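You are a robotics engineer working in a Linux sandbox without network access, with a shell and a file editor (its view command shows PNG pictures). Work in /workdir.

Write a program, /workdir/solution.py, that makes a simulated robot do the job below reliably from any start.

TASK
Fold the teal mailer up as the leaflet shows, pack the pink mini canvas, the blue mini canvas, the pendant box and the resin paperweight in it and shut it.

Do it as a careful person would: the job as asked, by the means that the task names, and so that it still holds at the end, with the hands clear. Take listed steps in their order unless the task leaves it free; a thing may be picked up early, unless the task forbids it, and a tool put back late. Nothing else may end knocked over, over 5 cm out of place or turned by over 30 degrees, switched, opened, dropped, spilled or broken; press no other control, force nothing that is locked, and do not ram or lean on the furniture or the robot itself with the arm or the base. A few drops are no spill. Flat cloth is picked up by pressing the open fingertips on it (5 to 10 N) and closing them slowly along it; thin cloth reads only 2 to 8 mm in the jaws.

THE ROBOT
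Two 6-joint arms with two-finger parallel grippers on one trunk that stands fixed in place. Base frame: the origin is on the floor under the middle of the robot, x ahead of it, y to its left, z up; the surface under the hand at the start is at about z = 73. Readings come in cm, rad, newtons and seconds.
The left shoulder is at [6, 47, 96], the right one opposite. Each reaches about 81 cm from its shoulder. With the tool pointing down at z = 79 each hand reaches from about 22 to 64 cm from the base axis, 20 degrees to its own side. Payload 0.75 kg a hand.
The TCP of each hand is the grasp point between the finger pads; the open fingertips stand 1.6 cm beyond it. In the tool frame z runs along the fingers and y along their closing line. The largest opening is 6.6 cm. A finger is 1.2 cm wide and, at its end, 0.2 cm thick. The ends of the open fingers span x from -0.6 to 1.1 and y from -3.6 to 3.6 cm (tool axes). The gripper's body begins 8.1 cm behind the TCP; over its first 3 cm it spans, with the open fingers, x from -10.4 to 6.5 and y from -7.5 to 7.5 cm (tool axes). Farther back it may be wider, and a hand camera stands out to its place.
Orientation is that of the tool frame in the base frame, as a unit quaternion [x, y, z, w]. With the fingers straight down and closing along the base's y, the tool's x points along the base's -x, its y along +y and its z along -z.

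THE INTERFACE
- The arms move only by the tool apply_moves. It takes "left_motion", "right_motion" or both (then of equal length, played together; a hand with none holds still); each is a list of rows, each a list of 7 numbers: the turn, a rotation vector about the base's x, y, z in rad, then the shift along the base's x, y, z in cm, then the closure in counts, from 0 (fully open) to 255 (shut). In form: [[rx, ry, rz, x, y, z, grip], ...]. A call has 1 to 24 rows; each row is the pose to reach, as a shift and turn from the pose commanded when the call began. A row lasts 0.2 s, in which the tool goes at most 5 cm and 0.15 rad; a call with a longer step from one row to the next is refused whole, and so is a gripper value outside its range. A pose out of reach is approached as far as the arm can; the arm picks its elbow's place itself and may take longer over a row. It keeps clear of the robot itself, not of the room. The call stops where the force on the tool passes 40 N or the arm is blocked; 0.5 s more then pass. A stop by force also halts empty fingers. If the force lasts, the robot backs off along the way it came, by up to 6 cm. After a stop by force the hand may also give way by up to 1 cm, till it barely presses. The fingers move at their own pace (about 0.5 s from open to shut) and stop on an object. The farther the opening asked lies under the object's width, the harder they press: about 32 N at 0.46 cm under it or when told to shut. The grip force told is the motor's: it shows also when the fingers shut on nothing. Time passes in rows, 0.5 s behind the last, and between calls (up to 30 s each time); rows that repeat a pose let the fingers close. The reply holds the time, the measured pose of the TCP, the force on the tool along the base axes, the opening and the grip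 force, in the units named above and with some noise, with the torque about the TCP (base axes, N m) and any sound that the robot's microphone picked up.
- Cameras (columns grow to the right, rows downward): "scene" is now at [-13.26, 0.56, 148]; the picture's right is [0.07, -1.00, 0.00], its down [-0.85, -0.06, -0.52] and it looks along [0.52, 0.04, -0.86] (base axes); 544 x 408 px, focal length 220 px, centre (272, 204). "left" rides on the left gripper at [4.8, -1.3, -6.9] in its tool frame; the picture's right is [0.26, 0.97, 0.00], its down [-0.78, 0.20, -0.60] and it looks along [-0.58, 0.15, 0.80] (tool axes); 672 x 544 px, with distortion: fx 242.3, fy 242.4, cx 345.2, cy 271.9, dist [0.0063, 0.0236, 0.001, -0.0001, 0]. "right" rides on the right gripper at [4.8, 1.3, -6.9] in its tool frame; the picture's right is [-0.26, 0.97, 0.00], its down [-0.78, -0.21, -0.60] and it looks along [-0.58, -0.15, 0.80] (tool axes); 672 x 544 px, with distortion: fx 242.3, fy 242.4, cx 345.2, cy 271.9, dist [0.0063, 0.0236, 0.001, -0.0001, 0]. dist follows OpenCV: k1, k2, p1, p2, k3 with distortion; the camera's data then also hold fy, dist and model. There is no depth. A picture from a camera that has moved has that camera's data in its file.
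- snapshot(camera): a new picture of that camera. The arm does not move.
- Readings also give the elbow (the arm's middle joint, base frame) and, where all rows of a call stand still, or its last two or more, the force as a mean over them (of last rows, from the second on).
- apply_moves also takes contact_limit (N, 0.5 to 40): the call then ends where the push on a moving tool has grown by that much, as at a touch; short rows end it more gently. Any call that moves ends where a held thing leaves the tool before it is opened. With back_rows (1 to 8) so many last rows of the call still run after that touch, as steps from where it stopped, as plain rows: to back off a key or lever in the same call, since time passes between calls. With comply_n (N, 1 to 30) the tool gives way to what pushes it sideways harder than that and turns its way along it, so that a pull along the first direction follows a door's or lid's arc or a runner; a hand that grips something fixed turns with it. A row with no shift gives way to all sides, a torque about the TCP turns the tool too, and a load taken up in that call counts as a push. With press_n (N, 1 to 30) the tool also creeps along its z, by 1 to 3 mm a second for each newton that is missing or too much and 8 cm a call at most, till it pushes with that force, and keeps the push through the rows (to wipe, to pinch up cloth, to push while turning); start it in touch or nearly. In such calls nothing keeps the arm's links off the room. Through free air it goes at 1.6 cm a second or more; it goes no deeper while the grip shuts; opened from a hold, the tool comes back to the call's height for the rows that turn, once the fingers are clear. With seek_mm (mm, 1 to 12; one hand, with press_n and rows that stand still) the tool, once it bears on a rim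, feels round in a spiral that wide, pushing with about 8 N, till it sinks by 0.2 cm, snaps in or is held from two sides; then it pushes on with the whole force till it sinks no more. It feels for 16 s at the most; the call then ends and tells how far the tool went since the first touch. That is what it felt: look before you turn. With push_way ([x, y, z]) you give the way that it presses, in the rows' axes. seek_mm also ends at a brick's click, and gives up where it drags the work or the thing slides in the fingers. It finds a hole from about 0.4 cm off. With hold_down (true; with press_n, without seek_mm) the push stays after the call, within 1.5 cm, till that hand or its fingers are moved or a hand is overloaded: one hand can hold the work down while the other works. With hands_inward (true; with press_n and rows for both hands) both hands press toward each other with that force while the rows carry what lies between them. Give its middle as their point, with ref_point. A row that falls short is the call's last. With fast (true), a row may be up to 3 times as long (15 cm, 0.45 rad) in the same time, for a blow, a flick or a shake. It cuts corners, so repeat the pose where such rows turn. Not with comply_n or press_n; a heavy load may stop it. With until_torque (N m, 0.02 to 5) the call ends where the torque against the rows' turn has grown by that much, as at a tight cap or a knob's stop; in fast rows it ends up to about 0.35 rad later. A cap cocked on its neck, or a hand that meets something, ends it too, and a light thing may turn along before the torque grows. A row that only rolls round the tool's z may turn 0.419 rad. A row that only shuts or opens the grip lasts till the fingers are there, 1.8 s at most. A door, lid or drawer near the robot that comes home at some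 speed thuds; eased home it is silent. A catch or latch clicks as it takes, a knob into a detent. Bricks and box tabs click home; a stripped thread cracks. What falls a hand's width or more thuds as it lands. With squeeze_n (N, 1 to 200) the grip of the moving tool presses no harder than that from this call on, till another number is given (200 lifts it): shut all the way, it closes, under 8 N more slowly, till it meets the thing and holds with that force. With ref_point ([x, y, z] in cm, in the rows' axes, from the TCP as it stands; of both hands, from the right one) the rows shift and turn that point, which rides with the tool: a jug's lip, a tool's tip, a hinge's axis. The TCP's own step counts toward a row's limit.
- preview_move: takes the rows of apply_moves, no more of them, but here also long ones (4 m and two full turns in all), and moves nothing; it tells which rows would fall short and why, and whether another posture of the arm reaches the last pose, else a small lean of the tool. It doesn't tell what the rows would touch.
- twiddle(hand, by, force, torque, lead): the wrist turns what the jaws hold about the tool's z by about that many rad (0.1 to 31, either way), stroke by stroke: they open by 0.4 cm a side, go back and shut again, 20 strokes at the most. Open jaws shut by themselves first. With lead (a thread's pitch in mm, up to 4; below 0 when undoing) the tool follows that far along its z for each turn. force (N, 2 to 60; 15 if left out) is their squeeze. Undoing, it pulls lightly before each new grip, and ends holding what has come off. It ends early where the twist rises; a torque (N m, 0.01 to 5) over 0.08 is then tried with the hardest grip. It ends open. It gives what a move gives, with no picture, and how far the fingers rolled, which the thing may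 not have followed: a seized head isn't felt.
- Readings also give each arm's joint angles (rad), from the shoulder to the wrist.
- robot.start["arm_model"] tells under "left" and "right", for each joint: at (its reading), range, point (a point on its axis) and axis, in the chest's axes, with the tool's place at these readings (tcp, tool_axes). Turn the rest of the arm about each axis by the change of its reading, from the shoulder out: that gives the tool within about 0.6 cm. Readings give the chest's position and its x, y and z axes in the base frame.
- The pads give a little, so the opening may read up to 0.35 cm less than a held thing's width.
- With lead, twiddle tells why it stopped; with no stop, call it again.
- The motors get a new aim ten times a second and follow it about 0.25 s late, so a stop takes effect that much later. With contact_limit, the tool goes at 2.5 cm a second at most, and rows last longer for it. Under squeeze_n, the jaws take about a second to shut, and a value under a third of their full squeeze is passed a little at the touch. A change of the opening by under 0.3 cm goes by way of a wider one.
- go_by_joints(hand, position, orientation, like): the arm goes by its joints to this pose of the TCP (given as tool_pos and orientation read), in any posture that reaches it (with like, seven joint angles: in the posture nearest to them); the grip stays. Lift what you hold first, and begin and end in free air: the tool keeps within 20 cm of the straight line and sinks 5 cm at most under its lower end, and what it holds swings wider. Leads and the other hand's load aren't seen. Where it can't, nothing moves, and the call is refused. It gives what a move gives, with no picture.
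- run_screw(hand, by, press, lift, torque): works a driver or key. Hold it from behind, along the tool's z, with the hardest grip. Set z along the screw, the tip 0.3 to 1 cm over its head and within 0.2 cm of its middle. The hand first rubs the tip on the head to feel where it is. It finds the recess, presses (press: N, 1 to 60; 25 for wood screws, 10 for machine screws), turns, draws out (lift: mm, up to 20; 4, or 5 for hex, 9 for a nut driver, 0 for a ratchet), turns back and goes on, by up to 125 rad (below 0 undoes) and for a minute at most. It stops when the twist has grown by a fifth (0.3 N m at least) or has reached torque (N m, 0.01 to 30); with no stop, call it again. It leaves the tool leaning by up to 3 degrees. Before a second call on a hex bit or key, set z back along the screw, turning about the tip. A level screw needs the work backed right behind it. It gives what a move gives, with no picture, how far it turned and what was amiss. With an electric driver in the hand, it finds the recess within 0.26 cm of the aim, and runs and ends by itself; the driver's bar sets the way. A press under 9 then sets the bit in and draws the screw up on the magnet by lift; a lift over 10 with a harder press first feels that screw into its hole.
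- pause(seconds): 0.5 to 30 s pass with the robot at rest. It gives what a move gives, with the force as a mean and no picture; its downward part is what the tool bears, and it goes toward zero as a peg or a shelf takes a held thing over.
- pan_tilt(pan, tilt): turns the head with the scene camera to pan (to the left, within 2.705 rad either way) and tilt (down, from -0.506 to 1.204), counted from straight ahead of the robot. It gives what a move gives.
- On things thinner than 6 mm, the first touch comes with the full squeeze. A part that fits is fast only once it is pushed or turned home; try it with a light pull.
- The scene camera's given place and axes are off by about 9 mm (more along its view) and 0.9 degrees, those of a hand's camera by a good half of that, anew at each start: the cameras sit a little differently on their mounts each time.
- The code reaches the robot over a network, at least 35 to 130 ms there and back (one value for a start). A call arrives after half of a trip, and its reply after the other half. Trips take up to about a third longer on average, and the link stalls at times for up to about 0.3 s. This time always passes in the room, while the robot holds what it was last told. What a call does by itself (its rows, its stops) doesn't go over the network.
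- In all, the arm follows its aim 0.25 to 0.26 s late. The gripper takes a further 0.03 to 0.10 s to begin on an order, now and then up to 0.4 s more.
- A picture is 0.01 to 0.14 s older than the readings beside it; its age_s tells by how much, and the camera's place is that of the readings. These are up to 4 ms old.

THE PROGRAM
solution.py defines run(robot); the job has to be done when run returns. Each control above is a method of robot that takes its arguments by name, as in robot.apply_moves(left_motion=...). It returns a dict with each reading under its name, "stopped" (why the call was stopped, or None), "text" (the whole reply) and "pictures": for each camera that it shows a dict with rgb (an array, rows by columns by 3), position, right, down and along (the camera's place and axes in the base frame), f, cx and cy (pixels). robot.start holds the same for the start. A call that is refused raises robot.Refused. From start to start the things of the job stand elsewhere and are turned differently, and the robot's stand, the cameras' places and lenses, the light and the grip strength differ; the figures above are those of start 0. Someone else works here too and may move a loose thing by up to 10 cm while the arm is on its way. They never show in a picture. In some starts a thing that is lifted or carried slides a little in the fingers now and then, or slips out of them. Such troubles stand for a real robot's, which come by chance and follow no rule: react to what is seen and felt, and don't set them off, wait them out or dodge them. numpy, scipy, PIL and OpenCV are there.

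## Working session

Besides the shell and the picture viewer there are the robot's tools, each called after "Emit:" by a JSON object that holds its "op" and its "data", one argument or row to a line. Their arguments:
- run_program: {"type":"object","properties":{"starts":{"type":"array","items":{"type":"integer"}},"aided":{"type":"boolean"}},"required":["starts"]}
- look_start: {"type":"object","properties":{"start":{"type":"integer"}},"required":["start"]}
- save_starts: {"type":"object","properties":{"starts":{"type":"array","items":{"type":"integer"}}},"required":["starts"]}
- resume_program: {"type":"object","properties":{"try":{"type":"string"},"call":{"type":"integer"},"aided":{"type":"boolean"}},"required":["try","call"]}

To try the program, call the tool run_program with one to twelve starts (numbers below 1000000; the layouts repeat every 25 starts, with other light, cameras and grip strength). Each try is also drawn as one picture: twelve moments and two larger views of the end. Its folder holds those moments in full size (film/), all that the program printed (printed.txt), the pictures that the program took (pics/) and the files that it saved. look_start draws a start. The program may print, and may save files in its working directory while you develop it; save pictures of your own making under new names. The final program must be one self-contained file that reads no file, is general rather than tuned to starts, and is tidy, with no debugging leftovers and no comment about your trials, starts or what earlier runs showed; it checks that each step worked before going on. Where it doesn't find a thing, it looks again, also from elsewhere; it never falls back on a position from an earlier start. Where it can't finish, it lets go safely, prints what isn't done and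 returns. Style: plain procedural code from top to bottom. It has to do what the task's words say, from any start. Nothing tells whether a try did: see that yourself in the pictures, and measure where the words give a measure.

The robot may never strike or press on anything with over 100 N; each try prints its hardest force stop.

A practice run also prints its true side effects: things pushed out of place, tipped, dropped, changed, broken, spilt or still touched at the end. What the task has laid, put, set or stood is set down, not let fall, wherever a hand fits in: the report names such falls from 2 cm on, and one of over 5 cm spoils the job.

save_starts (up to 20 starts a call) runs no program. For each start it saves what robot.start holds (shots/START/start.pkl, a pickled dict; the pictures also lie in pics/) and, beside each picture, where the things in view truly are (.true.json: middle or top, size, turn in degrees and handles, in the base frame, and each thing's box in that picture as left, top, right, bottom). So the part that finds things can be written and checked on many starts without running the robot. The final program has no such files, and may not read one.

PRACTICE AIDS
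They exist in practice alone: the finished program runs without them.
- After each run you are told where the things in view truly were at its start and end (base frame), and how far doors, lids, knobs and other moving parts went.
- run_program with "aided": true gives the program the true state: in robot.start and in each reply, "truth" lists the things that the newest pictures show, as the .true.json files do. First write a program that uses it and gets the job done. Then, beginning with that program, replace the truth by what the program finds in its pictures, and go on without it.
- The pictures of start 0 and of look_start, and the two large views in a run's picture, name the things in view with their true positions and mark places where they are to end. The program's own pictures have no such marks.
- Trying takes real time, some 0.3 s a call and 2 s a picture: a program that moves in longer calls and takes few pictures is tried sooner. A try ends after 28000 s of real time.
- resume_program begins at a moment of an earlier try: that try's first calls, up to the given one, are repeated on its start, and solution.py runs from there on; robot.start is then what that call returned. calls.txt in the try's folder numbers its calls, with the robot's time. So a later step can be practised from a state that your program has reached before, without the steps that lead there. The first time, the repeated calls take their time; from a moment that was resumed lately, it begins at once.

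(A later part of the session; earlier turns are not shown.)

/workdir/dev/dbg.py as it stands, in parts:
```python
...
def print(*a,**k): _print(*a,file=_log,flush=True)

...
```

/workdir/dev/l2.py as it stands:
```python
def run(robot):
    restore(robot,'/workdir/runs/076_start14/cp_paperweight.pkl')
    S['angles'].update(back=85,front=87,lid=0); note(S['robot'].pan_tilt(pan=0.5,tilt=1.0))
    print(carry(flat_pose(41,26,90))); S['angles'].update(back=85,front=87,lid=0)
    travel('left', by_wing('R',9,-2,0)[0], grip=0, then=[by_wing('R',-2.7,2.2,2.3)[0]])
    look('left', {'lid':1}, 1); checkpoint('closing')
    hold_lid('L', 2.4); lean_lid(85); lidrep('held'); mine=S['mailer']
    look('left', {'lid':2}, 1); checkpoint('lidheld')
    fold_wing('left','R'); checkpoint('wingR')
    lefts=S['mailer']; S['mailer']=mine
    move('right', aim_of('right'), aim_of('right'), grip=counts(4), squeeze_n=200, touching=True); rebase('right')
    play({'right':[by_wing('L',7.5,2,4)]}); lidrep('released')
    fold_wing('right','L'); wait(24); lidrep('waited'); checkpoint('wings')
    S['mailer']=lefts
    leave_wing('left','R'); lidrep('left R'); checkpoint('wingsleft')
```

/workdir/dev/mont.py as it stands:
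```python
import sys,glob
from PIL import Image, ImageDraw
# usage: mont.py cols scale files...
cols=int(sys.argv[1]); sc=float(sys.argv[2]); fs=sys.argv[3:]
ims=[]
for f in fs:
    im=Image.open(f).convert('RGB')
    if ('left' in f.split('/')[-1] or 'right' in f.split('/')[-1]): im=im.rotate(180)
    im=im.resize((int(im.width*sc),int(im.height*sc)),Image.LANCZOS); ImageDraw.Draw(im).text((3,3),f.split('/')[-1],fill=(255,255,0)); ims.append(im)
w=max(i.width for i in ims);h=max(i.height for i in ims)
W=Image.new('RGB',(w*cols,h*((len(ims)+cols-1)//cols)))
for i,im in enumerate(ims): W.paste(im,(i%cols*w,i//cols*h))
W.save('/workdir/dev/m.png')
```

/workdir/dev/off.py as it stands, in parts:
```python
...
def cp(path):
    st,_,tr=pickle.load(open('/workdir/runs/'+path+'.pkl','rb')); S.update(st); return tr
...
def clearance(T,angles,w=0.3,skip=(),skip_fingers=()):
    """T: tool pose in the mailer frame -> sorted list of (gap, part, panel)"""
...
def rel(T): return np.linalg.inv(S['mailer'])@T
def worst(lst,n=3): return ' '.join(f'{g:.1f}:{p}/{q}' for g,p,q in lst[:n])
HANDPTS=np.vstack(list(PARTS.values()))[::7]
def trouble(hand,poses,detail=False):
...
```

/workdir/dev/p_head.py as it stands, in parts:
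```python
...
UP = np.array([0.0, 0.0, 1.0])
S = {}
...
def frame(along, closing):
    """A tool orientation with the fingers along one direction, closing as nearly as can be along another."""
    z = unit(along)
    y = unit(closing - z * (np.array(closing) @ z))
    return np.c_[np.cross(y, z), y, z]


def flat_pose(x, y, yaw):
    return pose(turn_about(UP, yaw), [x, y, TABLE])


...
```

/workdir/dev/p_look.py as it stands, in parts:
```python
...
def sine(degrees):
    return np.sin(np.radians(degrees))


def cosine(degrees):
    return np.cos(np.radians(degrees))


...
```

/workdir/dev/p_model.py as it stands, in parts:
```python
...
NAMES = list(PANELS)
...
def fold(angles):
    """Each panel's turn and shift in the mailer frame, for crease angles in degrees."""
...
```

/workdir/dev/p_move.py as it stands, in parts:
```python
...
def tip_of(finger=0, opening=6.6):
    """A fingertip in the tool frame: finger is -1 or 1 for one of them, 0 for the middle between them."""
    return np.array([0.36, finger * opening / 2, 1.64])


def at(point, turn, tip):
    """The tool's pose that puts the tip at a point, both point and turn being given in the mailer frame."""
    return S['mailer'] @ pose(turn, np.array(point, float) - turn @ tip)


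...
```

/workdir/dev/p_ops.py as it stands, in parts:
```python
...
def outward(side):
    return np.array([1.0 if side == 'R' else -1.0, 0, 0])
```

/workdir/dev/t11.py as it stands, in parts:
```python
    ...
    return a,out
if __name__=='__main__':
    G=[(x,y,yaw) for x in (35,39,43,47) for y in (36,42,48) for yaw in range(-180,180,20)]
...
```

```bash
cd /workdir/dev; cat p_item.py p_pack.py l1.py; cat ../runs/077_start14/log.txt
```

```text
# ---------------------------------------------------------------- finding the things to pack
# name -> width, length, height
THINGS = {'pink canvas': (5, 7, 1.6), 'blue canvas': (5, 7, 1.6), 'pendant box': (4.6, 4.6, 1.8), 'paperweight': (4.8, 4.8, 1.8)}
BOARD = 1.1


def colour_of(name, pic):
    """How well each pixel has the colour that marks a thing, from 0 to 1."""
    white = channels(pic)['white']
    r, g, b = np.moveaxis(white / (white.sum(2, keepdims=True) + 0.15), 2, 0)
    lit = np.clip((white.max(2) - 0.2) * 8, 0, 1)

    def above(value, low, span):
        return np.clip((value - low) / span, 0, 1)

    if name == 'pink canvas':
        return lit * above(r - g, 0.04, 0.1) * above(b - g + 0.12 * (r - g), -0.01, 0.03)
    if name == 'blue canvas':
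        return lit * above(b - r, 0.03, 0.08) * above(b - g - 0.12 * (g - r), 0.0, 0.04)
    redness = (r - g) / np.maximum(r - b, 0.05)
    if name == 'pendant box':
        return above(white[..., 0], 0.5, 0.15) * above(r - b, 0.09, 0.05) * above(redness, 0.34, 0.05) * above(-redness, -0.59, 0.05)
    return lit * above(r - b, 0.04, 0.08) * above(redness, 0.57, 0.05) * above(-redness, -0.98, 0.1)


def spot_thing(name, pic, cam, centre, span, top):
    """The middle of the place that has most of a thing's colour, within a span of a centre, and how much it has."""
    xs, ys = (middle + np.arange(-half, half + 0.01, 0.25) for middle, half in zip(centre, span))
    grid = np.stack(np.broadcast_arrays(xs[:, None], ys, top), -1)
    uv = project(pic, cam, grid)
    marks = sample(colour_of(name, pic).astype(np.float32), uv) * in_picture(pic, uv, 2)
    disc = cv2.getStructuringElement(cv2.MORPH_ELLIPSE, (25, 25)).astype(np.float32)
    ring = np.pad(disc, 10) - 0.7 * (cv2.getStructuringElement(cv2.MORPH_ELLIPSE, (45, 45)) - cv2.dilate(np.pad(disc, 10), np.ones((7, 7))))
    score = cv2.GaussianBlur(cv2.filter2D(marks.astype(np.float32), -1, ring / disc.sum()), (0, 0), 2)
    return grid[np.unravel_index(score.argmax(), score.shape)], score.max()


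def rim_of(name):
    """Points round a thing's top face, and their outward normals."""
    width, length, _ = THINGS[name]
    if name == 'paperweight':
        normals = np.array([(cosine(a), sine(a), 0) for a in range(0, 360, 8)])
        return normals * width / 2, normals
    along = np.linspace(-0.44, 0.44, 12)
    points = [(s * width / 2, f * length, 0) for s in (-1, 1) for f in along] + [(f * width, s * length / 2, 0) for s in (-1, 1) for f in along]
    return np.array(points), np.repeat([(-1, 0, 0), (1, 0, 0), (0, -1, 0), (0, 1, 0)], 12, 0).astype(float)


def fit_thing(name, pic, cam, near, deep=1.0):
    """The pose of a thing's top face that best matches its outline in a picture, and how well it does (0 to 1)."""
    points, normals = rim_of(name)
    white, marks = channels(pic)['white'], colour_of(name, pic).astype(np.float32)
    sight = unit(near - cam[:3, 3])

    def score(trials, reach):
        c, s = np.cos(trials[:, 3:4]), np.sin(trials[:, 3:4])

        def turned(rim):
            return np.stack([c * rim[:, 0] - s * rim[:, 1], s * rim[:, 0] + c * rim[:, 1], c * rim[:, 2]], -1)

        out = turned(normals)
        rim = turned(points) + (near + trials[:, :3] * (1, 1, 0) + trials[:, 2:3] * sight / sight[2])[:, None]
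        rim[..., 2] -= THINGS[name][2] * (np.sum((cam[:3, 3] - rim) * out, -1) > 0)
        inner, outer = (sample(white, project(pic, cam, rim + d * out)) for d in (-reach, reach))
        step = np.clip(np.abs(inner - outer).max(2) / 0.12, 0, 1) * (np.minimum(inner.max(2), outer.max(2)) > 0.25)
        step -= 0.7 * sample(marks, project(pic, cam, rim + 0.5 * out))
        return step.mean(1) - 0.04 * np.sum(trials[:, :2] ** 2, 1) - 0.02 * trials[:, 2] ** 2

    def grid(*axes):
        return np.array(np.meshgrid(*axes)).reshape(4, -1).T

    turns = [0] if name == 'paperweight' else np.radians(np.arange(0, 90 if name == 'pendant box' else 180, 6))
    trials = grid(*[np.arange(-1.2, 1.21, 0.3)] * 2, [-deep, 0, deep], turns)
    best = trials[score(trials, 0.25).argmax()]
    for size, reach in ((0.12, 0.16), (0.06, 0.1), (0.04, 0.08)):
        steps = np.arange(-2, 3) * size
        trials = best + grid(steps, steps, 3 * steps * deep, steps / 4 * (len(turns) > 1))
        scores = score(trials, reach)
        best = trials[scores >= scores.max() - 0.01].mean(0)
    return pose(turn_about(UP, np.degrees(best[3])), near + best[:3] * (1, 1, 0) + best[2] * sight / sight[2]), scores.max()


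# ---------------------------------------------------------------- packing
# name -> where its top is to be in the mailer frame: the canvases side by side, the small things on them
BERTHS = {'pink canvas': (-3.1, 0.2, 1.88), 'blue canvas': (3.1, 0.2, 1.88), 'pendant box': (-3.0, 0.2, 3.68), 'paperweight': (3.0, 0.2, 3.68)}
SYMMETRY = {'pink canvas': 180, 'blue canvas': 180, 'pendant box': 90, 'paperweight': 30}
LEAST_COLOUR = {'pink canvas': 0.03, 'blue canvas': 0.12, 'pendant box': 0.2, 'paperweight': 0.06}


def hold_of(name, way, pitch):
    """The tool's pose on a thing, in the frame of its top face, with the wrist leaning toward the camera's side by pitch."""
    turn = turn_about(UP, way) @ frame(-UP, [-1, 0, 0]) @ turn_about([0, 1, 0], -pitch)
    return pose(turn, UP * (0.4 - THINGS[name][2]) - turn @ tip_of())


def see_thing(name):
    """A thing's pose and the picture of the head's camera that shows it, or None."""
    for pan, tilt in ((0.0, 0.98), (-0.35, 0.9), (0.45, 0.95)):
        note(S['robot'].pan_tilt(pan=pan, tilt=tilt))
        pic = snapshot('scene')
        spot, share = spot_thing(name, pic, camera_of(pic), (45, 4), (23, 44), TABLE + THINGS[name][2] + BOARD / 2)
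        if share > LEAST_COLOUR[name]:
            return fit_thing(name, pic, camera_of(pic), spot, 0)[0], pic
    return None, pic


def look_at_thing(hand, name, near):
    """A thing's pose as a hand's camera shows it, turned as nearly as its shape allows like the pose expected; or None."""
    pic = snapshot(hand)
    cam = true_pose(hand) @ S['mount'][hand]
    spot, share = spot_thing(name, pic, cam, near[:2, 3], (12, 12), near[2, 3])
    T, match = fit_thing(name, pic, cam, spot)
    print('   thing', name, 'share %.2f match %.2f' % (share, match), T[:3, 3], '%.0f' % yaw_of(T), 'true', thing_truth(name))
    pickle.dump(dict(pic=pic['rgb'], meta={k: v for k, v in pic.items() if np.size(v) < 20}, cam=cam, near=near, T=T, name=name, true=thing_truth(name)), open('thing%03d.pkl' % NC[0], 'wb'))
    if share < LEAST_COLOUR[name] or match < 0.45:
        return None
    top = np.clip(T[2, 3] + 0.25 - THINGS[name][2], TABLE - 0.1, TABLE + BOARD + 0.3) + THINGS[name][2]
    period = SYMMETRY[name]
    turn = 0 if name == 'paperweight' else (yaw_of(T) - yaw_of(near) + period / 2) % period - period / 2
    return pose(turn_about(UP, yaw_of(near) + turn), [*T[:2, 3], top])


def holds(hand, name):
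    return abs(S['now'][hand + '_grip_width'] - THINGS[name][0]) < 0.7


def choose_hold(name, T):
    """The hand and the hold that take a thing most easily. The left hand with a pitch of 25 can pack it straight away."""
    best = np.inf, None
    for cost, hand, pitch, skew in ((0, 'left', 25, 0), (1.0, 'right', 25, 0), (1.3, 'right', 38, 0), (1.4, 'left', 38, 0),
                                    (1.8, 'right', 38, 18), (1.8, 'right', 38, -18), (1.9, 'left', 38, 18), (1.9, 'left', 38, -18)):
        for way in range(skew, 360 + skew, SYMMETRY[name]):
            grasp = T @ hold_of(name, way, pitch)
            if cost < best[0] and reach_of(hand, grasp) < 61:
                ease = cost + strain(hand, [shifted(grasp, 5 * UP), grasp]) + 0.02 * max(0, reach_of(hand, grasp) - 50)
                best = min(best, (ease, (hand, way, pitch)), key=lambda b: b[0])
    return best[1]


def reach_of(hand, T):
    """How far the wrist is from the shoulder."""
    return np.linalg.norm(T[:3, 3] - 20 * T[:3, 2] - S['chain'][hand]['points'][1])


def take_thing(hand, name, T, hold):
    """Looks at a thing from just above, grasps and lifts it. Gives its pose as seen, and whether the hand has it."""
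    travel(hand, shifted(T @ hold, 5 * UP), grip=0, then=[T @ hold])
    seen = look_at_thing(hand, name, T)
    if seen is None or np.linalg.norm(gap(seen, T) * [0, 0, 12, 1, 1, 0]) > 5:
        return seen, False
    if np.linalg.norm(gap(seen, T) * [0, 0, 12, 1, 1, 0]) > 1.5:
        move(hand, shifted(seen @ hold, 4 * UP))
        again = look_at_thing(hand, name, seen)
        seen = seen if again is None else again
    grasp = seen @ hold
    move(hand, shifted(grasp, 2.2 * UP))
    settle(hand, shifted(grasp, 2.2 * UP))
    move(hand, grasp, step=1.2)
    settle(hand, grasp, 0.3, 1)
    move(hand, *[aim_of(hand)] * 6, grip=255, squeeze_n=20, touching=True)
    show('gripped', hand)
    if not holds(hand, name):
        let_go(hand, 6.6)
        return seen, False
    move(hand, shifted(grasp, 3.2 * UP))
    return seen, holds(hand, name)


def let_go(hand, opening, rise=6):
    move(hand, *[aim_of(hand)] * 3, grip=counts(opening), squeeze_n=200, touching=True)
    rebase(hand)
    move(hand, shifted(aim_of(hand), rise * UP))


def set_down(hand, name, T, opening):
    """Lowers what the hand holds till the tool is at a pose, and lets go. Tells whether the hand still had it there."""
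    move(hand, shifted(T, 1.5 * UP), step=2.5)
    settle(hand, shifted(T, 1.5 * UP))
    move(hand, shifted(T, -0.2 * UP), step=1, touching=True)
    had = holds(hand, name)
    show('down', hand); snapshot(hand); print('   true', thing_truth(name))
    let_go(hand, opening, 8)
    return had


def relay_place(hand, name, hold, pic, error):
    """A clear place on the table where this hand can set a thing down and the left hand can easily take it.
    error is how far things truly lie from where the picture of the head's camera shows them."""
    ring = np.array([(r * cosine(a), r * sine(a), 0) for r in (0, 2.5, 4.5, 6) for a in range(0, 360, 20)])
    shoulder = S['chain'][hand]['points'][1]
    options = []
    for x in np.arange(29.0, 50, 1.5):
        for y in np.arange(-3.0, 17, 1.5):
            place = np.array([x, y, TABLE + THINGS[name][2]])
            colour = sample(channels(pic)['white'], project(pic, camera_of(pic), (ring + [x, y, TABLE] - error)[None]))[0]
            taken = np.mean((colour.min(1) < 0.72) | (np.ptp(colour, axis=1) > 0.15))
            facing = np.degrees(np.arctan2(*(shoulder - place)[1::-1]) - np.arctan2(hold[1, 0], hold[0, 0]))
            T = pose(turn_about(UP, facing), place)
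            far = min(reach_of('left', T @ hold_of(name, way, 25)) for way in range(0, 360, SYMMETRY[name]))
            options.append((30 * taken + max(0, reach_of(hand, T @ hold) - 56) + max(0, far - 54) + 0.3 * max(0, y - 11) + 0.3 * max(0, 33 - x), T))
    return min(options, key=lambda o: o[0])[1]


def berth_of(name):
    return S['mailer'] @ pose(np.eye(3), BERTHS[name])


def stow(name):
    """Carries what the left hand holds into the mailer. Tells whether it then lies there."""
    hold = hold_of(name, 0, 25)

    def over(x, y):
        return S['mailer'] @ pose(np.eye(3), [x, y, 7.6 + THINGS[name][2]]) @ hold

    travel('left', over(15, -7), TABLE + 6, then=[over(*BERTHS[name][:2]), berth_of(name) @ hold])
    if not (holds('left', name) and see_mailer({'back': 2, 'lid': 2}, 2)):
        return False
    move('left', over(*BERTHS[name][:2]))
    look('left', {'back': 2, 'lid': 2})
    if not (holds('left', name) and set_down('left', name, berth_of(name) @ hold, THINGS[name][0] + 0.75)):
        return False
    move('left', over(BERTHS[name][0], -2), grip=0)
    return see_mailer({'back': 2, 'lid': 2}) and lies_inside(name, look_at_thing('left', name, berth_of(name)))


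def lies_inside(name, T):
    return T is not None and (np.abs((np.linalg.inv(S['mailer']) @ T)[:2, 3]) < (7, 4.5)).all()


def pack(name):
    T = None
    for attempt in range(8):
        if T is None:
            for hand in HANDS[attempt == 0:]:
                park(hand)
            T, pic = see_thing(name)
            if T is None or lies_inside(name, T):
                return T is not None
            rough = T
            print('scene', name, T[:3, 3], yaw_of(T), thing_truth(name))
        choice = choose_hold(name, T)
        print('choice', choice)
        if choice is None:
            return False
        hand, way, pitch = choice
        if hand == 'left' or true_pose('left')[1, 3] < 28:
            park('right' if hand == 'left' else 'left')
        hold = hold_of(name, way, pitch)
        T, taken = take_thing(hand, name, T, hold)
        if taken and (hand, pitch) == ('left', 25):
            if stow(name):
                return True
            T = None
        elif taken:
            error = (T - rough)[:3, 3] * (1, 1, 0)
            T = relay_place(hand, name, hold, pic, error if np.linalg.norm(error) < 4.5 else 0 * error)
            print('relay to', T[:3, 3], yaw_of(T))
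            travel(hand, shifted(T @ hold, 4.3 * UP), TABLE + 6, then=[T @ hold])
            if not (holds(hand, name) and set_down(hand, name, T @ hold, 6.6)):
                T = None
    return False
def run(robot):
    restore(robot,'/workdir/runs/074_start14/cp_homeL.pkl'); side='L'
    S['angles'].update(outerL=90,topL=82,innerL=98,fearL=90,bearL=90,back=85,front=87); true_mailer()
    park('right')
    move('left', astride(side, 3.5, 25), touching=True, grip=counts(3.0)); rebase('left')
    move('left', astride(side, 9, 25)); rep('out')
    print(look('left',{'back':2,'lid':2},2))
    print(carry(flat_pose(44,37,-65))); checkpoint('packing')
    for name in THINGS:
        print(name, pack(name)); checkpoint(name.split()[0])
    park('left'); snapshot('scene')
516 look0 l ok 129/194 err [ 0.19 -0.33] -0.8 front=86(87) tw[ 2.5 -1.3 -0. ] sh[-0.  -0.  -0.1] 0.2s
520 taken l [-2.3 -6.1  3.1] F[-11.   6.  13.] w0.2 | [45.3, 35.9, 73.2] y-64 t1 back=85 bearL=90 fearL=90 front=87 innerL=98 innerR=96 outerL=90 outerR=90 topL=82 topR=83
526 look1 l ok 104/182 err [ 0.06 -0.15] -0.4 front=87(87) tw[-2.2  0.4  0. ] sh[0.  0.  0.1] 0.2s
True
528 look2 l ok 80/216 err [-1.36 -0.74] -1.0 lid=1(-1) tw[2.2 0.4 2. ] sh[0.1 0.  0.1] 0.1s
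CHECKPOINT closing 528 t 801.8
  joints 530 right [  57.   20.    0.   89. -103.  -31.  -97.] -> [  57.   21.    0.   90. -102.  -31.  -97.] t 802.8 805.9
534 look3 r ok 172/266 err [-1.36 -0.73] -1.0 lid=1 back=85 tw[-0.9  2.9 -0.8] sh[ 0.4 -1.7  0.1] 0.2s
539 held F[-2.  0.  5.] R[ -8. -14.  10.] w6.60/0.20 | [40.5, 26.1, 73.1] y91 t0 back=84.8 lid=1.6 tuck=0.1 wingL=-0.9 wingR=-0.1
540 look4 l ok 103/190 err [-1.71 -0.79] -1.3 lid=1(2) tw[1.  0.4 1.2] sh[ 0.  -0.   0.1] 0.1s
CHECKPOINT lidheld 540 t 813.0
546 wing R 45 F[-10.   1.   5.] R[ -4. -10.   8.] w2.34/0.23 | [41.2, 25.6, 73.2] y87 t0 lid=2.3 tuck=0.1 wingL=-0.9 wingR=17.7
549 wing R 90 F[ 5.  7. -7.] R[ -3. -11.   8.] w4.82/0.30 | [42.4, 24.7, 73.2] y83 t0 back=84.8 lid=1.8 tuck=0.1 wingL=2.5 wingR=17.5
552 wing R 130 F[ 6.  7. -8.] R[-2. -9.  8.] w3.76/0.30 | [42.4, 24.8, 73.2] y83 t0 back=84.8 lid=2.1 tuck=0.1 wingL=2.1 wingR=17.5
555 squeezed F[-9.  1.  6.] R[-2. -8.  7.] w1.68/0.30 | [42.5, 24.8, 73.2] y83 t0 back=84.8 lid=1.2 tuck=0.1 wingL=1.9 wingR=9.0
CHECKPOINT wingR 555 t 823.2
559 released F[-5.  1.  4.] R[ 8. 12. -7.] w0.00/3.99 | [42.4, 24.9, 73.1] y84 t0 back=84.8 lid=1.0 tuck=0.1 wingL=1.5 wingR=6.4
564 wing L 45 F[-4.  1.  4.] R[ -8. -13.   5.] w0.00/2.31 | [44.3, 26.3, 73.1] y91 t0 back=84.8 lid=1.6 tuck=0.1 wingL=1.6 wingR=6.4
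567 wing L 90 F[-3.  1.  3.] R[ -7. -15.   4.] w0.00/4.52 | [45.1, 26.8, 73.1] y94 t0 back=84.8 lid=1.5 tuck=0.1 wingL=1.5 wingR=6.4
570 wing L 130 F[-2. -0.  3.] R[ -8. -16.   6.] w0.00/3.83 | [45.1, 26.9, 73.1] y95 t0 back=84.8 lid=1.4 tuck=0.1 wingL=1.5 wingR=6.4
573 squeezed F[-2.  1.  4.] R[ -6. -10.   4.] w0.00/1.62 | [45.1, 26.9, 73.1] y95 t0 back=84.8 lid=1.4 tuck=0.1 wingL=1.5 wingR=6.4
576 waited F[-1. -0.  2.] R[-2. -4.  3.] w0.00/0.00 | [45.1, 26.9, 73.1] y95 t0 back=84.8 lid=1.4 tuck=0.1 wingL=1.5 wingR=6.4
CHECKPOINT wings 576 t 859.9
580 left R F[-7. -6.  4.] R[-2. -3.  3.] w5.97/0.00 | [46.4, 26.7, 73.1] y89 t0 back=84.8 lid=1.4 tuck=0.1 wingL=1.5 wingR=6.6
CHECKPOINT wingsleft 580 t 863.4
```

```bash
cd /workdir/dev; R=../runs/077_start14/pics; python3 mont.py 3 0.62 $R/595_left.png $R/596_left.png $R/602_left.png $R/605_left.png $R/608_left.png $R/611_left.png
```

```text
(no output)
```

View /workdir/dev/m.png

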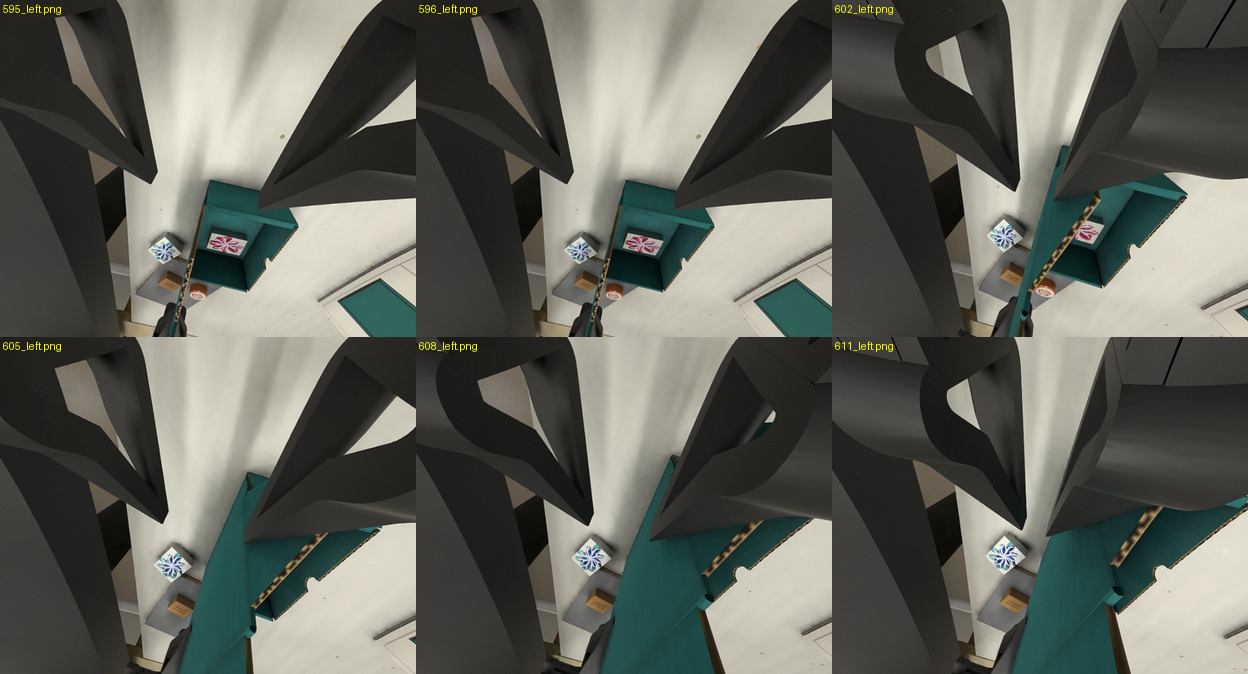

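```bash
cd /workdir/runs; wc -l 076_start14/calls.txt 077_start14/calls.txt; tail -5 076_start14/calls.txt; grep -n CHECKPOINT 076_start14/log.txt; sed -n '505,520p' 077_start14/calls.txt; cat 076_start14/log.txt | cut -c1-200 | sed -n 1,90p; cat 077_start14/printed.txt | head
```

```text
  515 076_start14/calls.txt
  580 077_start14/calls.txt
 1095 total
511 771.9 s snapshot
512 772.1 s snapshot
513 777.7 s apply_moves
514 778.4 s apply_moves
515 778.5 s snapshot
9:CHECKPOINT packing 395 t 637.6
22:CHECKPOINT pink 422 t 669.1
43:CHECKPOINT blue 464 t 720.5
56:CHECKPOINT pendant 489 t 746.2
69:CHECKPOINT paperweight 512 t 771.8
505 767.7 s apply_moves
506 768.7 s apply_moves
507 768.7 s snapshot
508 771.2 s apply_moves
509 772.5 s apply_moves
510 773.6 s apply_moves
511 773.7 s snapshot
512 773.9 s snapshot
513 775.3 s pan_tilt
514 781.0 s apply_moves
515 782.6 s apply_moves
516 782.6 s snapshot
517 784.6 s apply_moves
518 785.4 s apply_moves
519 786.2 s apply_moves
520 787.4 s apply_moves
  joints 378 right [ 12. -25.   0. 118.  -2.  88.   9.] -> [ 12. -24.   0. 118.  -1.  88.   9.] t 609.2 612.0
382 out l [-9.8  4.7  9.4] F[-2.  1. -8.] w3.0 | [42.5, 29.0, 73.1] y-131 t0 back=85 bearL=90 fearL=90 front=87 innerL=98 outerL=90 topL=82
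383 look0 l ok 110/199 err [-0.07 -0.49] -0.3 lid=1(0) back=85(85) tw[-2.1  1.1 -1. ] sh[-0.   0.   0.1] 0.2s
True
387 look1 l ok 67/139 err [0.96 0.43] -1.1 front=88(87) tw[-0.1 -0.3  0. ] sh[-0. -0.  0.] 0.2s
390 taken l [-2.4 -5.9  3.2] F[-12.   6.  10.] w0.2 | [42.9, 28.5, 73.1] y-131 t0 back=85 bearL=90 fearL=90 fearR=90 front=87 innerL=98 innerR=96 outerL=90 topL=82 topR=83
395 look2 l ok 76/142 err [-1.01  2.07] -1.1 front=94(87) tw[ 1.6  1.4 -0. ] sh[ 0.  -0.  -0.6] 0.2s
True
CHECKPOINT packing 395 t 637.6
scene pink canvas [30.56 -7.18 75.15] 165.73999980809504 ([28.1, -7.0], 75.7, -15.0, 0)
choice ('left', 0, 25)
   thing pink canvas share 0.32 match 0.79 [27.27 -8.01 73.97] 164 true ([28.1, -7.0], 75.7, -15.0, 0)
   thing pink canvas share 0.36 match 0.90 [27.26 -7.77 73.6 ] 165 true ([28.1, -7.0], 75.7, -15.0, 0)
406 gripped l [ 35.6 -33.1   0.4] F[-4.  7.  6.] w4.9 | [44.9, 35.8, 73.1] y-66 t0 bearR=90 front=87 outerR=90 topR=83
410 look3 l ok 116/265 err [ 0.45 -0.75] -0.8 lid=0(0) back=85(85) tw[-0.9  1.4  0.3] sh[-0.   0.  -0.2] 0.2s
412 look4 l ok 53/130 err [ 0.3  -0.69] -1.4 lid=1(0) back=86(85) tw[-0.1 -0.2 -0.2] sh[ 0.  -0.  -0.2] 0.2s
416 down l [-3.1  0.1  0.6] F[-9.  3. 11.] w4.9 | [44.9, 35.8, 73.1] y-66 t0 back=85 bearL=90 fearL=90 front=87 innerL=98 innerR=96 outerL=90 outerR=90 topL=82
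   true ([43.4, 38.7], 75.3, 114.0, 3)
421 look5 l ok 67/155 err [ 0.12 -0.78] -1.5 lid=2(0) back=85(85) tw[-0.1 -0.3 -0. ] sh[ 0.   0.  -0.2] 0.2s
   thing pink canvas share 0.37 match 0.94 [43.57 37.83 74.76] 113 true ([43.4, 38.6], 74.9, 114.0, 0)
pink canvas True
CHECKPOINT pink 422 t 669.1
scene blue canvas [39.36 -9.69 75.15] 158.6568871471353 ([36.0, -9.1], 75.7, -22.0, 0)
choice ('right', 180, 25)
   thing blue canvas share 0.30 match 0.96 [ 37.33 -10.3   75.48] 159 true ([36.0, -9.1], 75.7, -22.0, 0)
   thing blue canvas share 0.27 match 0.97 [ 37.39 -10.33  75.4 ] 160 true ([36.0, -9.1], 75.7, -22.0, 0)
433 gripped r [ 39.  -24.7   1.3] F[-3. -4.  5.] w4.9 | [44.9, 35.8, 73.1] y-66 t0 back=85 fearL=90 front=87 innerL=98 outerL=90 topL=82 topR=83
relay to [29.  13.5 74.6] 159.19635318815367
   TEXT 437 ["right hand out of reach, approached as far as the arm can: row 2 (row 2: the arm would meet the robot's body; short by 1.0 cm and 0.0 rad)"]
437 down r [ 13.6 -22.9   1.3] F[ -7. -23.   4.] w4.9 | [44.9, 35.8, 73.1] y-66 t0 back=85 fearL=90 front=87 innerL=98 innerR=96 outerL=90 topL=82 topR=83 right hand out of reach, approached as far as
   true ([27.8, 15.4], 75.3, -19.0, 1)
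choice ('left', 180, 25)
   thing blue canvas share 0.31 match 0.79 [28.3  14.82 74.2 ] 158 true ([27.8, 15.3], 74.6, -21.0, 0)
   thing blue canvas share 0.31 match 0.78 [28.27 14.73 74.28] 158 true ([27.8, 15.3], 74.6, -21.0, 0)
449 gripped l [ 12.3 -23.1   0.2] F[ 1. -0.  4.] w4.9 | [44.9, 35.8, 73.1] y-66 t0 back=85 front=87 innerL=98 outerL=90 topL=82 topR=83
452 look6 l ok 76/190 err [ 0.37 -0.74] -0.8 lid=1(0) back=83(85) tw[-0.3  1.7  0.2] sh[-0.  -0.  -0.1] 0.2s
454 look7 l ok 55/151 err [ 0.36 -0.64] -1.1 lid=2(0) back=85(85) tw[-0.3 -0.3  0. ] sh[ 0.  -0.  -0.2] 0.2s
458 down l [3.  0.1 0.6] F[ 0. -2.  9.] w4.9 | [44.9, 35.8, 73.1] y-66 t0 back=85 bearL=90 front=87 innerL=98 innerR=96 outerL=90 outerR=90 topL=82 topR=83
   true ([46.4, 33.3], 75.0, -66.0, 1)
463 look8 l ok 79/189 err [ 0.26 -0.72] -1.3 lid=2(0) back=84(85) tw[-0.2 -0.   0. ] sh[ 0.   0.  -0.2] 0.2s
   thing blue canvas share 0.35 match 0.75 [46.39 33.48 74.26] 22 true ([46.4, 33.3], 74.9, -66.0, 0)
blue canvas True
CHECKPOINT blue 464 t 720.5
scene pendant box [33.95  3.61 75.35] 65.1115409353283 ([31.6, 3.4], 75.9, -25.0, 0)
choice ('left', 180, 25)
   thing pendant box share 0.64 match 0.94 [31.22  2.77 75.6 ] 64 true ([31.6, 3.4], 75.9, -25.0, 0)
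   thing pendant box share 0.60 match 0.96 [31.21  2.74 75.64] 64 true ([31.6, 3.4], 75.9, -25.0, 0)
476 gripped l [ 24.4 -25.3   1.3] F[-0.  0.  3.] w4.5 | [44.9, 35.8, 73.1] y-66 t0 back=85 fearR=90 front=87 innerL=98 outerR=90 topR=83
479 look9 l ok 102/196 err [ 0.4  -0.76] -0.8 lid=2(0) back=83(85) tw[-0.2  0.1  0.1] sh[-0.   0.  -0.4] 0.2s
481 look10 l ok 49/122 err [ 0.16 -0.7 ] -1.5 lid=3(0) back=84(85) tw[ 0.3 -0.4 -0.4] sh[ 0.  -0.  -0.2] 0.1s
483 down l [-3.   0.3  2.7] F[-0. -0. 12.] w4.5 | [44.9, 35.8, 73.1] y-66 t0 back=85 fearL=90 front=87 innerL=98 innerR=96 outerL=90 topL=82 topR=83
   true ([44.2, 38.9], 76.7, 24.0, 0)
488 look11 l ok 67/153 err [ 0.12 -0.82] -1.4 lid=4(0) back=83(85) tw[ 0.2 -0.6 -0.1] sh[ 0.   0.  -0.2] 0.1s
   thing pendant box share 0.59 match 0.96 [44.78 38.15 76.32] 23 true ([44.3, 38.8], 76.7, 24.0, 0)
pendant box True
CHECKPOINT pendant 489 t 746.2
scene paperweight [42.13  1.46 75.35] 0.0 ([39.5, 1.3], 75.9, -19.0, 0)
choice ('left', 210, 25)
   thing paperweight share 0.24 match 0.95 [39.15  0.9  75.03] 0 true ([39.5, 1.3], 75.9, -19.0, 0)
   thing paperweight share 0.28 match 0.97 [39.25  0.82 75.08] 0 true ([39.5, 1.3], 75.9, -19.0, 0)
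499 gripped l [ 29.5 -18.5   1.1] F[-8. 10.  4.] w4.7 | [44.9, 35.8, 73.1] y-66 t0 back=85 front=87 innerL=98 topL=82 topR=83
502 look12 l ok 118/202 err [ 0.39 -0.76] -0.7 lid=4(0) back=82(85) tw[-0.3  0.3  0.2] sh[-0.  -0.  -0.4] 0.2s
504 look13 l ok 56/157 err [ 0.35 -0.65] -1.0 lid=5(0) back=83(85) tw[-0.1 -0.  -0. ] sh[ 0.  -0.  -0.2] 0.2s
506 down l [3.  0.2 2.2] F[ 2. -1.  6.] w4.7 | [44.9, 35.8, 73.1] y-66 t0 back=85 bearL=90 front=87 innerL=98 innerR=96 outerL=90 outerR=90 topL=82 topR=83
   true ([46.3, 33.2], 76.9, 65.0, 2)
511 look14 l ok 73/189 err [ 0.28 -0.7 ] -1.3 lid=4(0) back=83(85) tw[-0.1 -0.2 -0. ] sh[ 0.   0.  -0.2] 0.1s
   thing paperweight share 0.25 match 0.95 [46.87 32.66 76.08] 0 true ([46.3, 33.2], 76.7, 65.0, 0)
paperweight True
CHECKPOINT paperweight 512 t 771.8
```

```bash
cd /workdir/runs; paste <(cut -d' ' -f1,2,4 076_start14/calls.txt) <(cut -d' ' -f2 077_start14/calls.txt) | awk 'NR>370 && NR<513 {d=$4-$2; if (d-p>0.15||p-d>0.15) print $0, d; p=d}'; cat ../dev/mk.sh ../dev/last.sh; grep -o '"mass[^,]*' -r ../shots/14 | head -3
```

```text
451 710.4 apply_moves	709.5 -0.9
460 718.5 apply_moves	717.8 -0.7
462 720.5 apply_moves	720.3 -0.2
474 730.3 apply_moves	729.8 -0.5
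476 733.6 apply_moves	733.9 0.3
478 737.4 apply_moves	737.5 0.1
499 758.4 apply_moves	759.3 0.9
500 759.1 apply_moves	760.2 1.1
501 763.7 apply_moves	764.6 0.9
508 769.4 apply_moves	771.2 1.8
#!/bin/bash
cd /workdir/dev; cat p_head.py p_model.py p_see.py p_finger.py p_arm.py p_move.py p_look.py p_ops.py p_side.py p_item.py p_pack.py p_shut.py dbg.py "$@" > ../solution.py; python3 -m py_compile ../solution.py; date
#!/bin/bash
# last.sh [grep -v pattern] : logs of the newest run
cd /workdir; date; n=$(ls -d runs/* | tail -1 | sed 's/_.*//'); for d in ${n}_*; do echo "== $d"; grep -v -E "${1:-^$}" $d/log.txt | cut -c1-${2:-230}; done
```

```bash
cd /workdir/dev
cat > t40.py <<'E'
exec(open('off.py').read())
import multiprocessing as mp, itertools, os
cp('076_start14/cp_paperweight'); S['angles'].update(back=85,front=87,lid=0)
def on_card(name, spot, slant, s, angles, back=0.0):
    turns, shifts = fold({**S['angles'], **angles}); k=NAMES.index(name)
    out=np.array([sine(slant),cosine(slant),0])
    return at(turns[k] @ (np.array([*spot,0]) + back*out) + shifts[k], turns[k] @ frame(-out, s*UP), tip_of())
def wing_way(side,slant,s):
    sx=outward(side)[0]; n='wing'+side
    return [on_card(n,(sx*11.4,18.6),sx*slant,s,{n:0},6)]+[on_card(n,(sx*11.4,18.6),sx*slant,s,{n:a}) for a in (0,40,80,115,150,86)]+[on_card(n,(sx*11.4,18.6),sx*slant,s,{n:86},6)]
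def far(way): return max((HANDPTS@T[:3,:3].T+T[:3,3])[:,0].max() for T in way)
if __name__=='__main__':
    S['mailer']=flat_pose(45,35,-90)
    for slant in (50,58,65,75):
        for s in (1,-1):
            print(slant,s,[worst(clearance(rel(on_card('wingR',(11.4,18.6),slant,s,{'wingR':a})),{**S['angles'],'wingR':a,'wingL':84},skip_fingers=('wingR',)),1) for a in (0,60,90,120,135,142)])
    def job(c):
        S['mailer']=flat_pose(*c); r=[]
        for side in 'RL':
            r.append(min((trouble('left',w)+max(0,far(w)-60),sl,s) for sl in (58,70) for s in (1,-1) for w in [wing_way(side,sl,s)]))
        return c,r
    C=list(itertools.product((38,42,46,50),(26,32,38,44),range(-180,180,20)))
    print(os.cpu_count())
    with mp.Pool() as p: R=p.map(job,C)
    for i,side in enumerate('RL'):
        print(side); [print(c,'%.2f'%r[i][0],r[i][1:]) for c,r in sorted(R,key=lambda x:x[1][i][0])[:14]]
    print('both'); [print(c,['%.2f %d %d'%q for q in r]) for c,r in sorted(R,key=lambda x:max(x[1][0][0],x[1][1][0]))[:14]]
E
time OMP_NUM_THREADS=1 OPENBLAS_NUM_THREADS=1 python3 t40.py
```

```text
50 1 ['2.3:f+/lid', '2.3:f+/lid', '2.2:f+/lid', '1.7:f+/lid', '0.7:rail/tuck', '0.0:rail/tuck']
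50 -1 ['2.3:f+/lid', '2.3:f+/lid', '2.3:f+/lid', '1.8:f-/lid', '0.9:rail/tuck', '0.0:rail/tuck']
58 1 ['2.4:f+/lid', '2.3:f+/lid', '2.3:cube/front', '1.8:f+/lid', '1.3:f+/lid', '0.0:rail/tuck']
58 -1 ['2.4:f+/lid', '2.3:rail/front', '2.3:f+/lid', '1.8:f-/lid', '1.4:f-/lid', '0.1:rail/tuck']
65 1 ['2.4:f+/lid', '2.3:rail/front', '2.3:cube/front', '1.8:f+/lid', '1.4:f+/lid', '0.5:rail/tuck']
65 -1 ['2.4:f+/lid', '2.3:rail/front', '2.3:rail/front', '1.9:f-/lid', '1.4:f-/lid', '0.6:rail/tuck']
75 1 ['2.5:f+/lid', '2.3:rail/front', '2.3:cube/front', '1.9:f+/lid', '1.4:f+/lid', '0.3:rail/wingL']
75 -1 ['2.5:f+/lid', '2.3:rail/front', '2.3:rail/front', '1.1:box/front', '0.0:box/front', '0.0:box/front']
2
R
(50, 44, -120) 0.27 (58, 1)
(46, 32, -140) 0.35 (58, 1)
(46, 26, -140) 0.43 (58, 1)
(38, 44, 100) 0.46 (58, -1)
(38, 38, 100) 0.47 (58, -1)
(42, 26, -140) 0.59 (58, 1)
(50, 44, -140) 0.62 (58, 1)
(50, 38, -140) 0.66 (58, 1)
(46, 38, -140) 0.72 (58, 1)
(50, 32, -140) 0.73 (58, 1)
(50, 26, -140) 0.74 (58, 1)
(38, 32, 100) 0.76 (58, -1)
(46, 26, -160) 0.79 (58, 1)
(46, 38, -120) 0.82 (58, 1)
L
(50, 38, -60) 0.25 (58, -1)
(46, 26, -80) 0.30 (58, -1)
(50, 44, -60) 0.31 (58, -1)
(46, 32, -80) 0.35 (58, -1)
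(42, 26, -80) 0.49 (58, -1)
(46, 32, -60) 0.61 (58, -1)
(38, 44, 80) 0.62 (58, 1)
(46, 38, -80) 0.62 (58, -1)
(50, 32, -60) 0.63 (58, -1)
(46, 38, -60) 0.69 (58, -1)
(50, 32, -80) 0.72 (70, -1)
(50, 44, -40) 0.80 (58, -1)
(50, 26, -80) 0.81 (70, -1)
(38, 38, 80) 0.95 (58, 1)
both
(38, 44, 100) ['0.46 58 -1', '2.36 58 1']
(38, 44, 80) ['2.51 58 -1', '0.62 58 1']
(38, 38, 100) ['0.47 58 -1', '2.53 58 1']
(38, 38, 80) ['2.54 58 -1', '0.95 58 1']
(38, 32, 80) ['2.64 58 -1', '1.43 58 1']
(38, 44, 120) ['3.27 70 -1', '3.85 58 1']
(38, 26, 80) ['2.82 58 -1', '3.90 58 1']
(38, 44, 60) ['3.91 58 -1', '2.91 58 1']
(38, 38, 60) ['4.15 58 -1', '2.91 58 1']
(38, 32, 60) ['4.54 58 -1', '3.53 58 1']
(38, 26, 60) ['5.80 58 -1', '3.06 58 1']
(38, 44, -100) ['2.28 58 1', '6.26 58 -1']
(38, 32, 40) ['6.31 58 -1', '5.04 58 1']
(38, 38, -100) ['6.37 58 -1', '2.11 58 -1']
real	0m53.429s
user	1m43.430s
sys	0m0.175s
```

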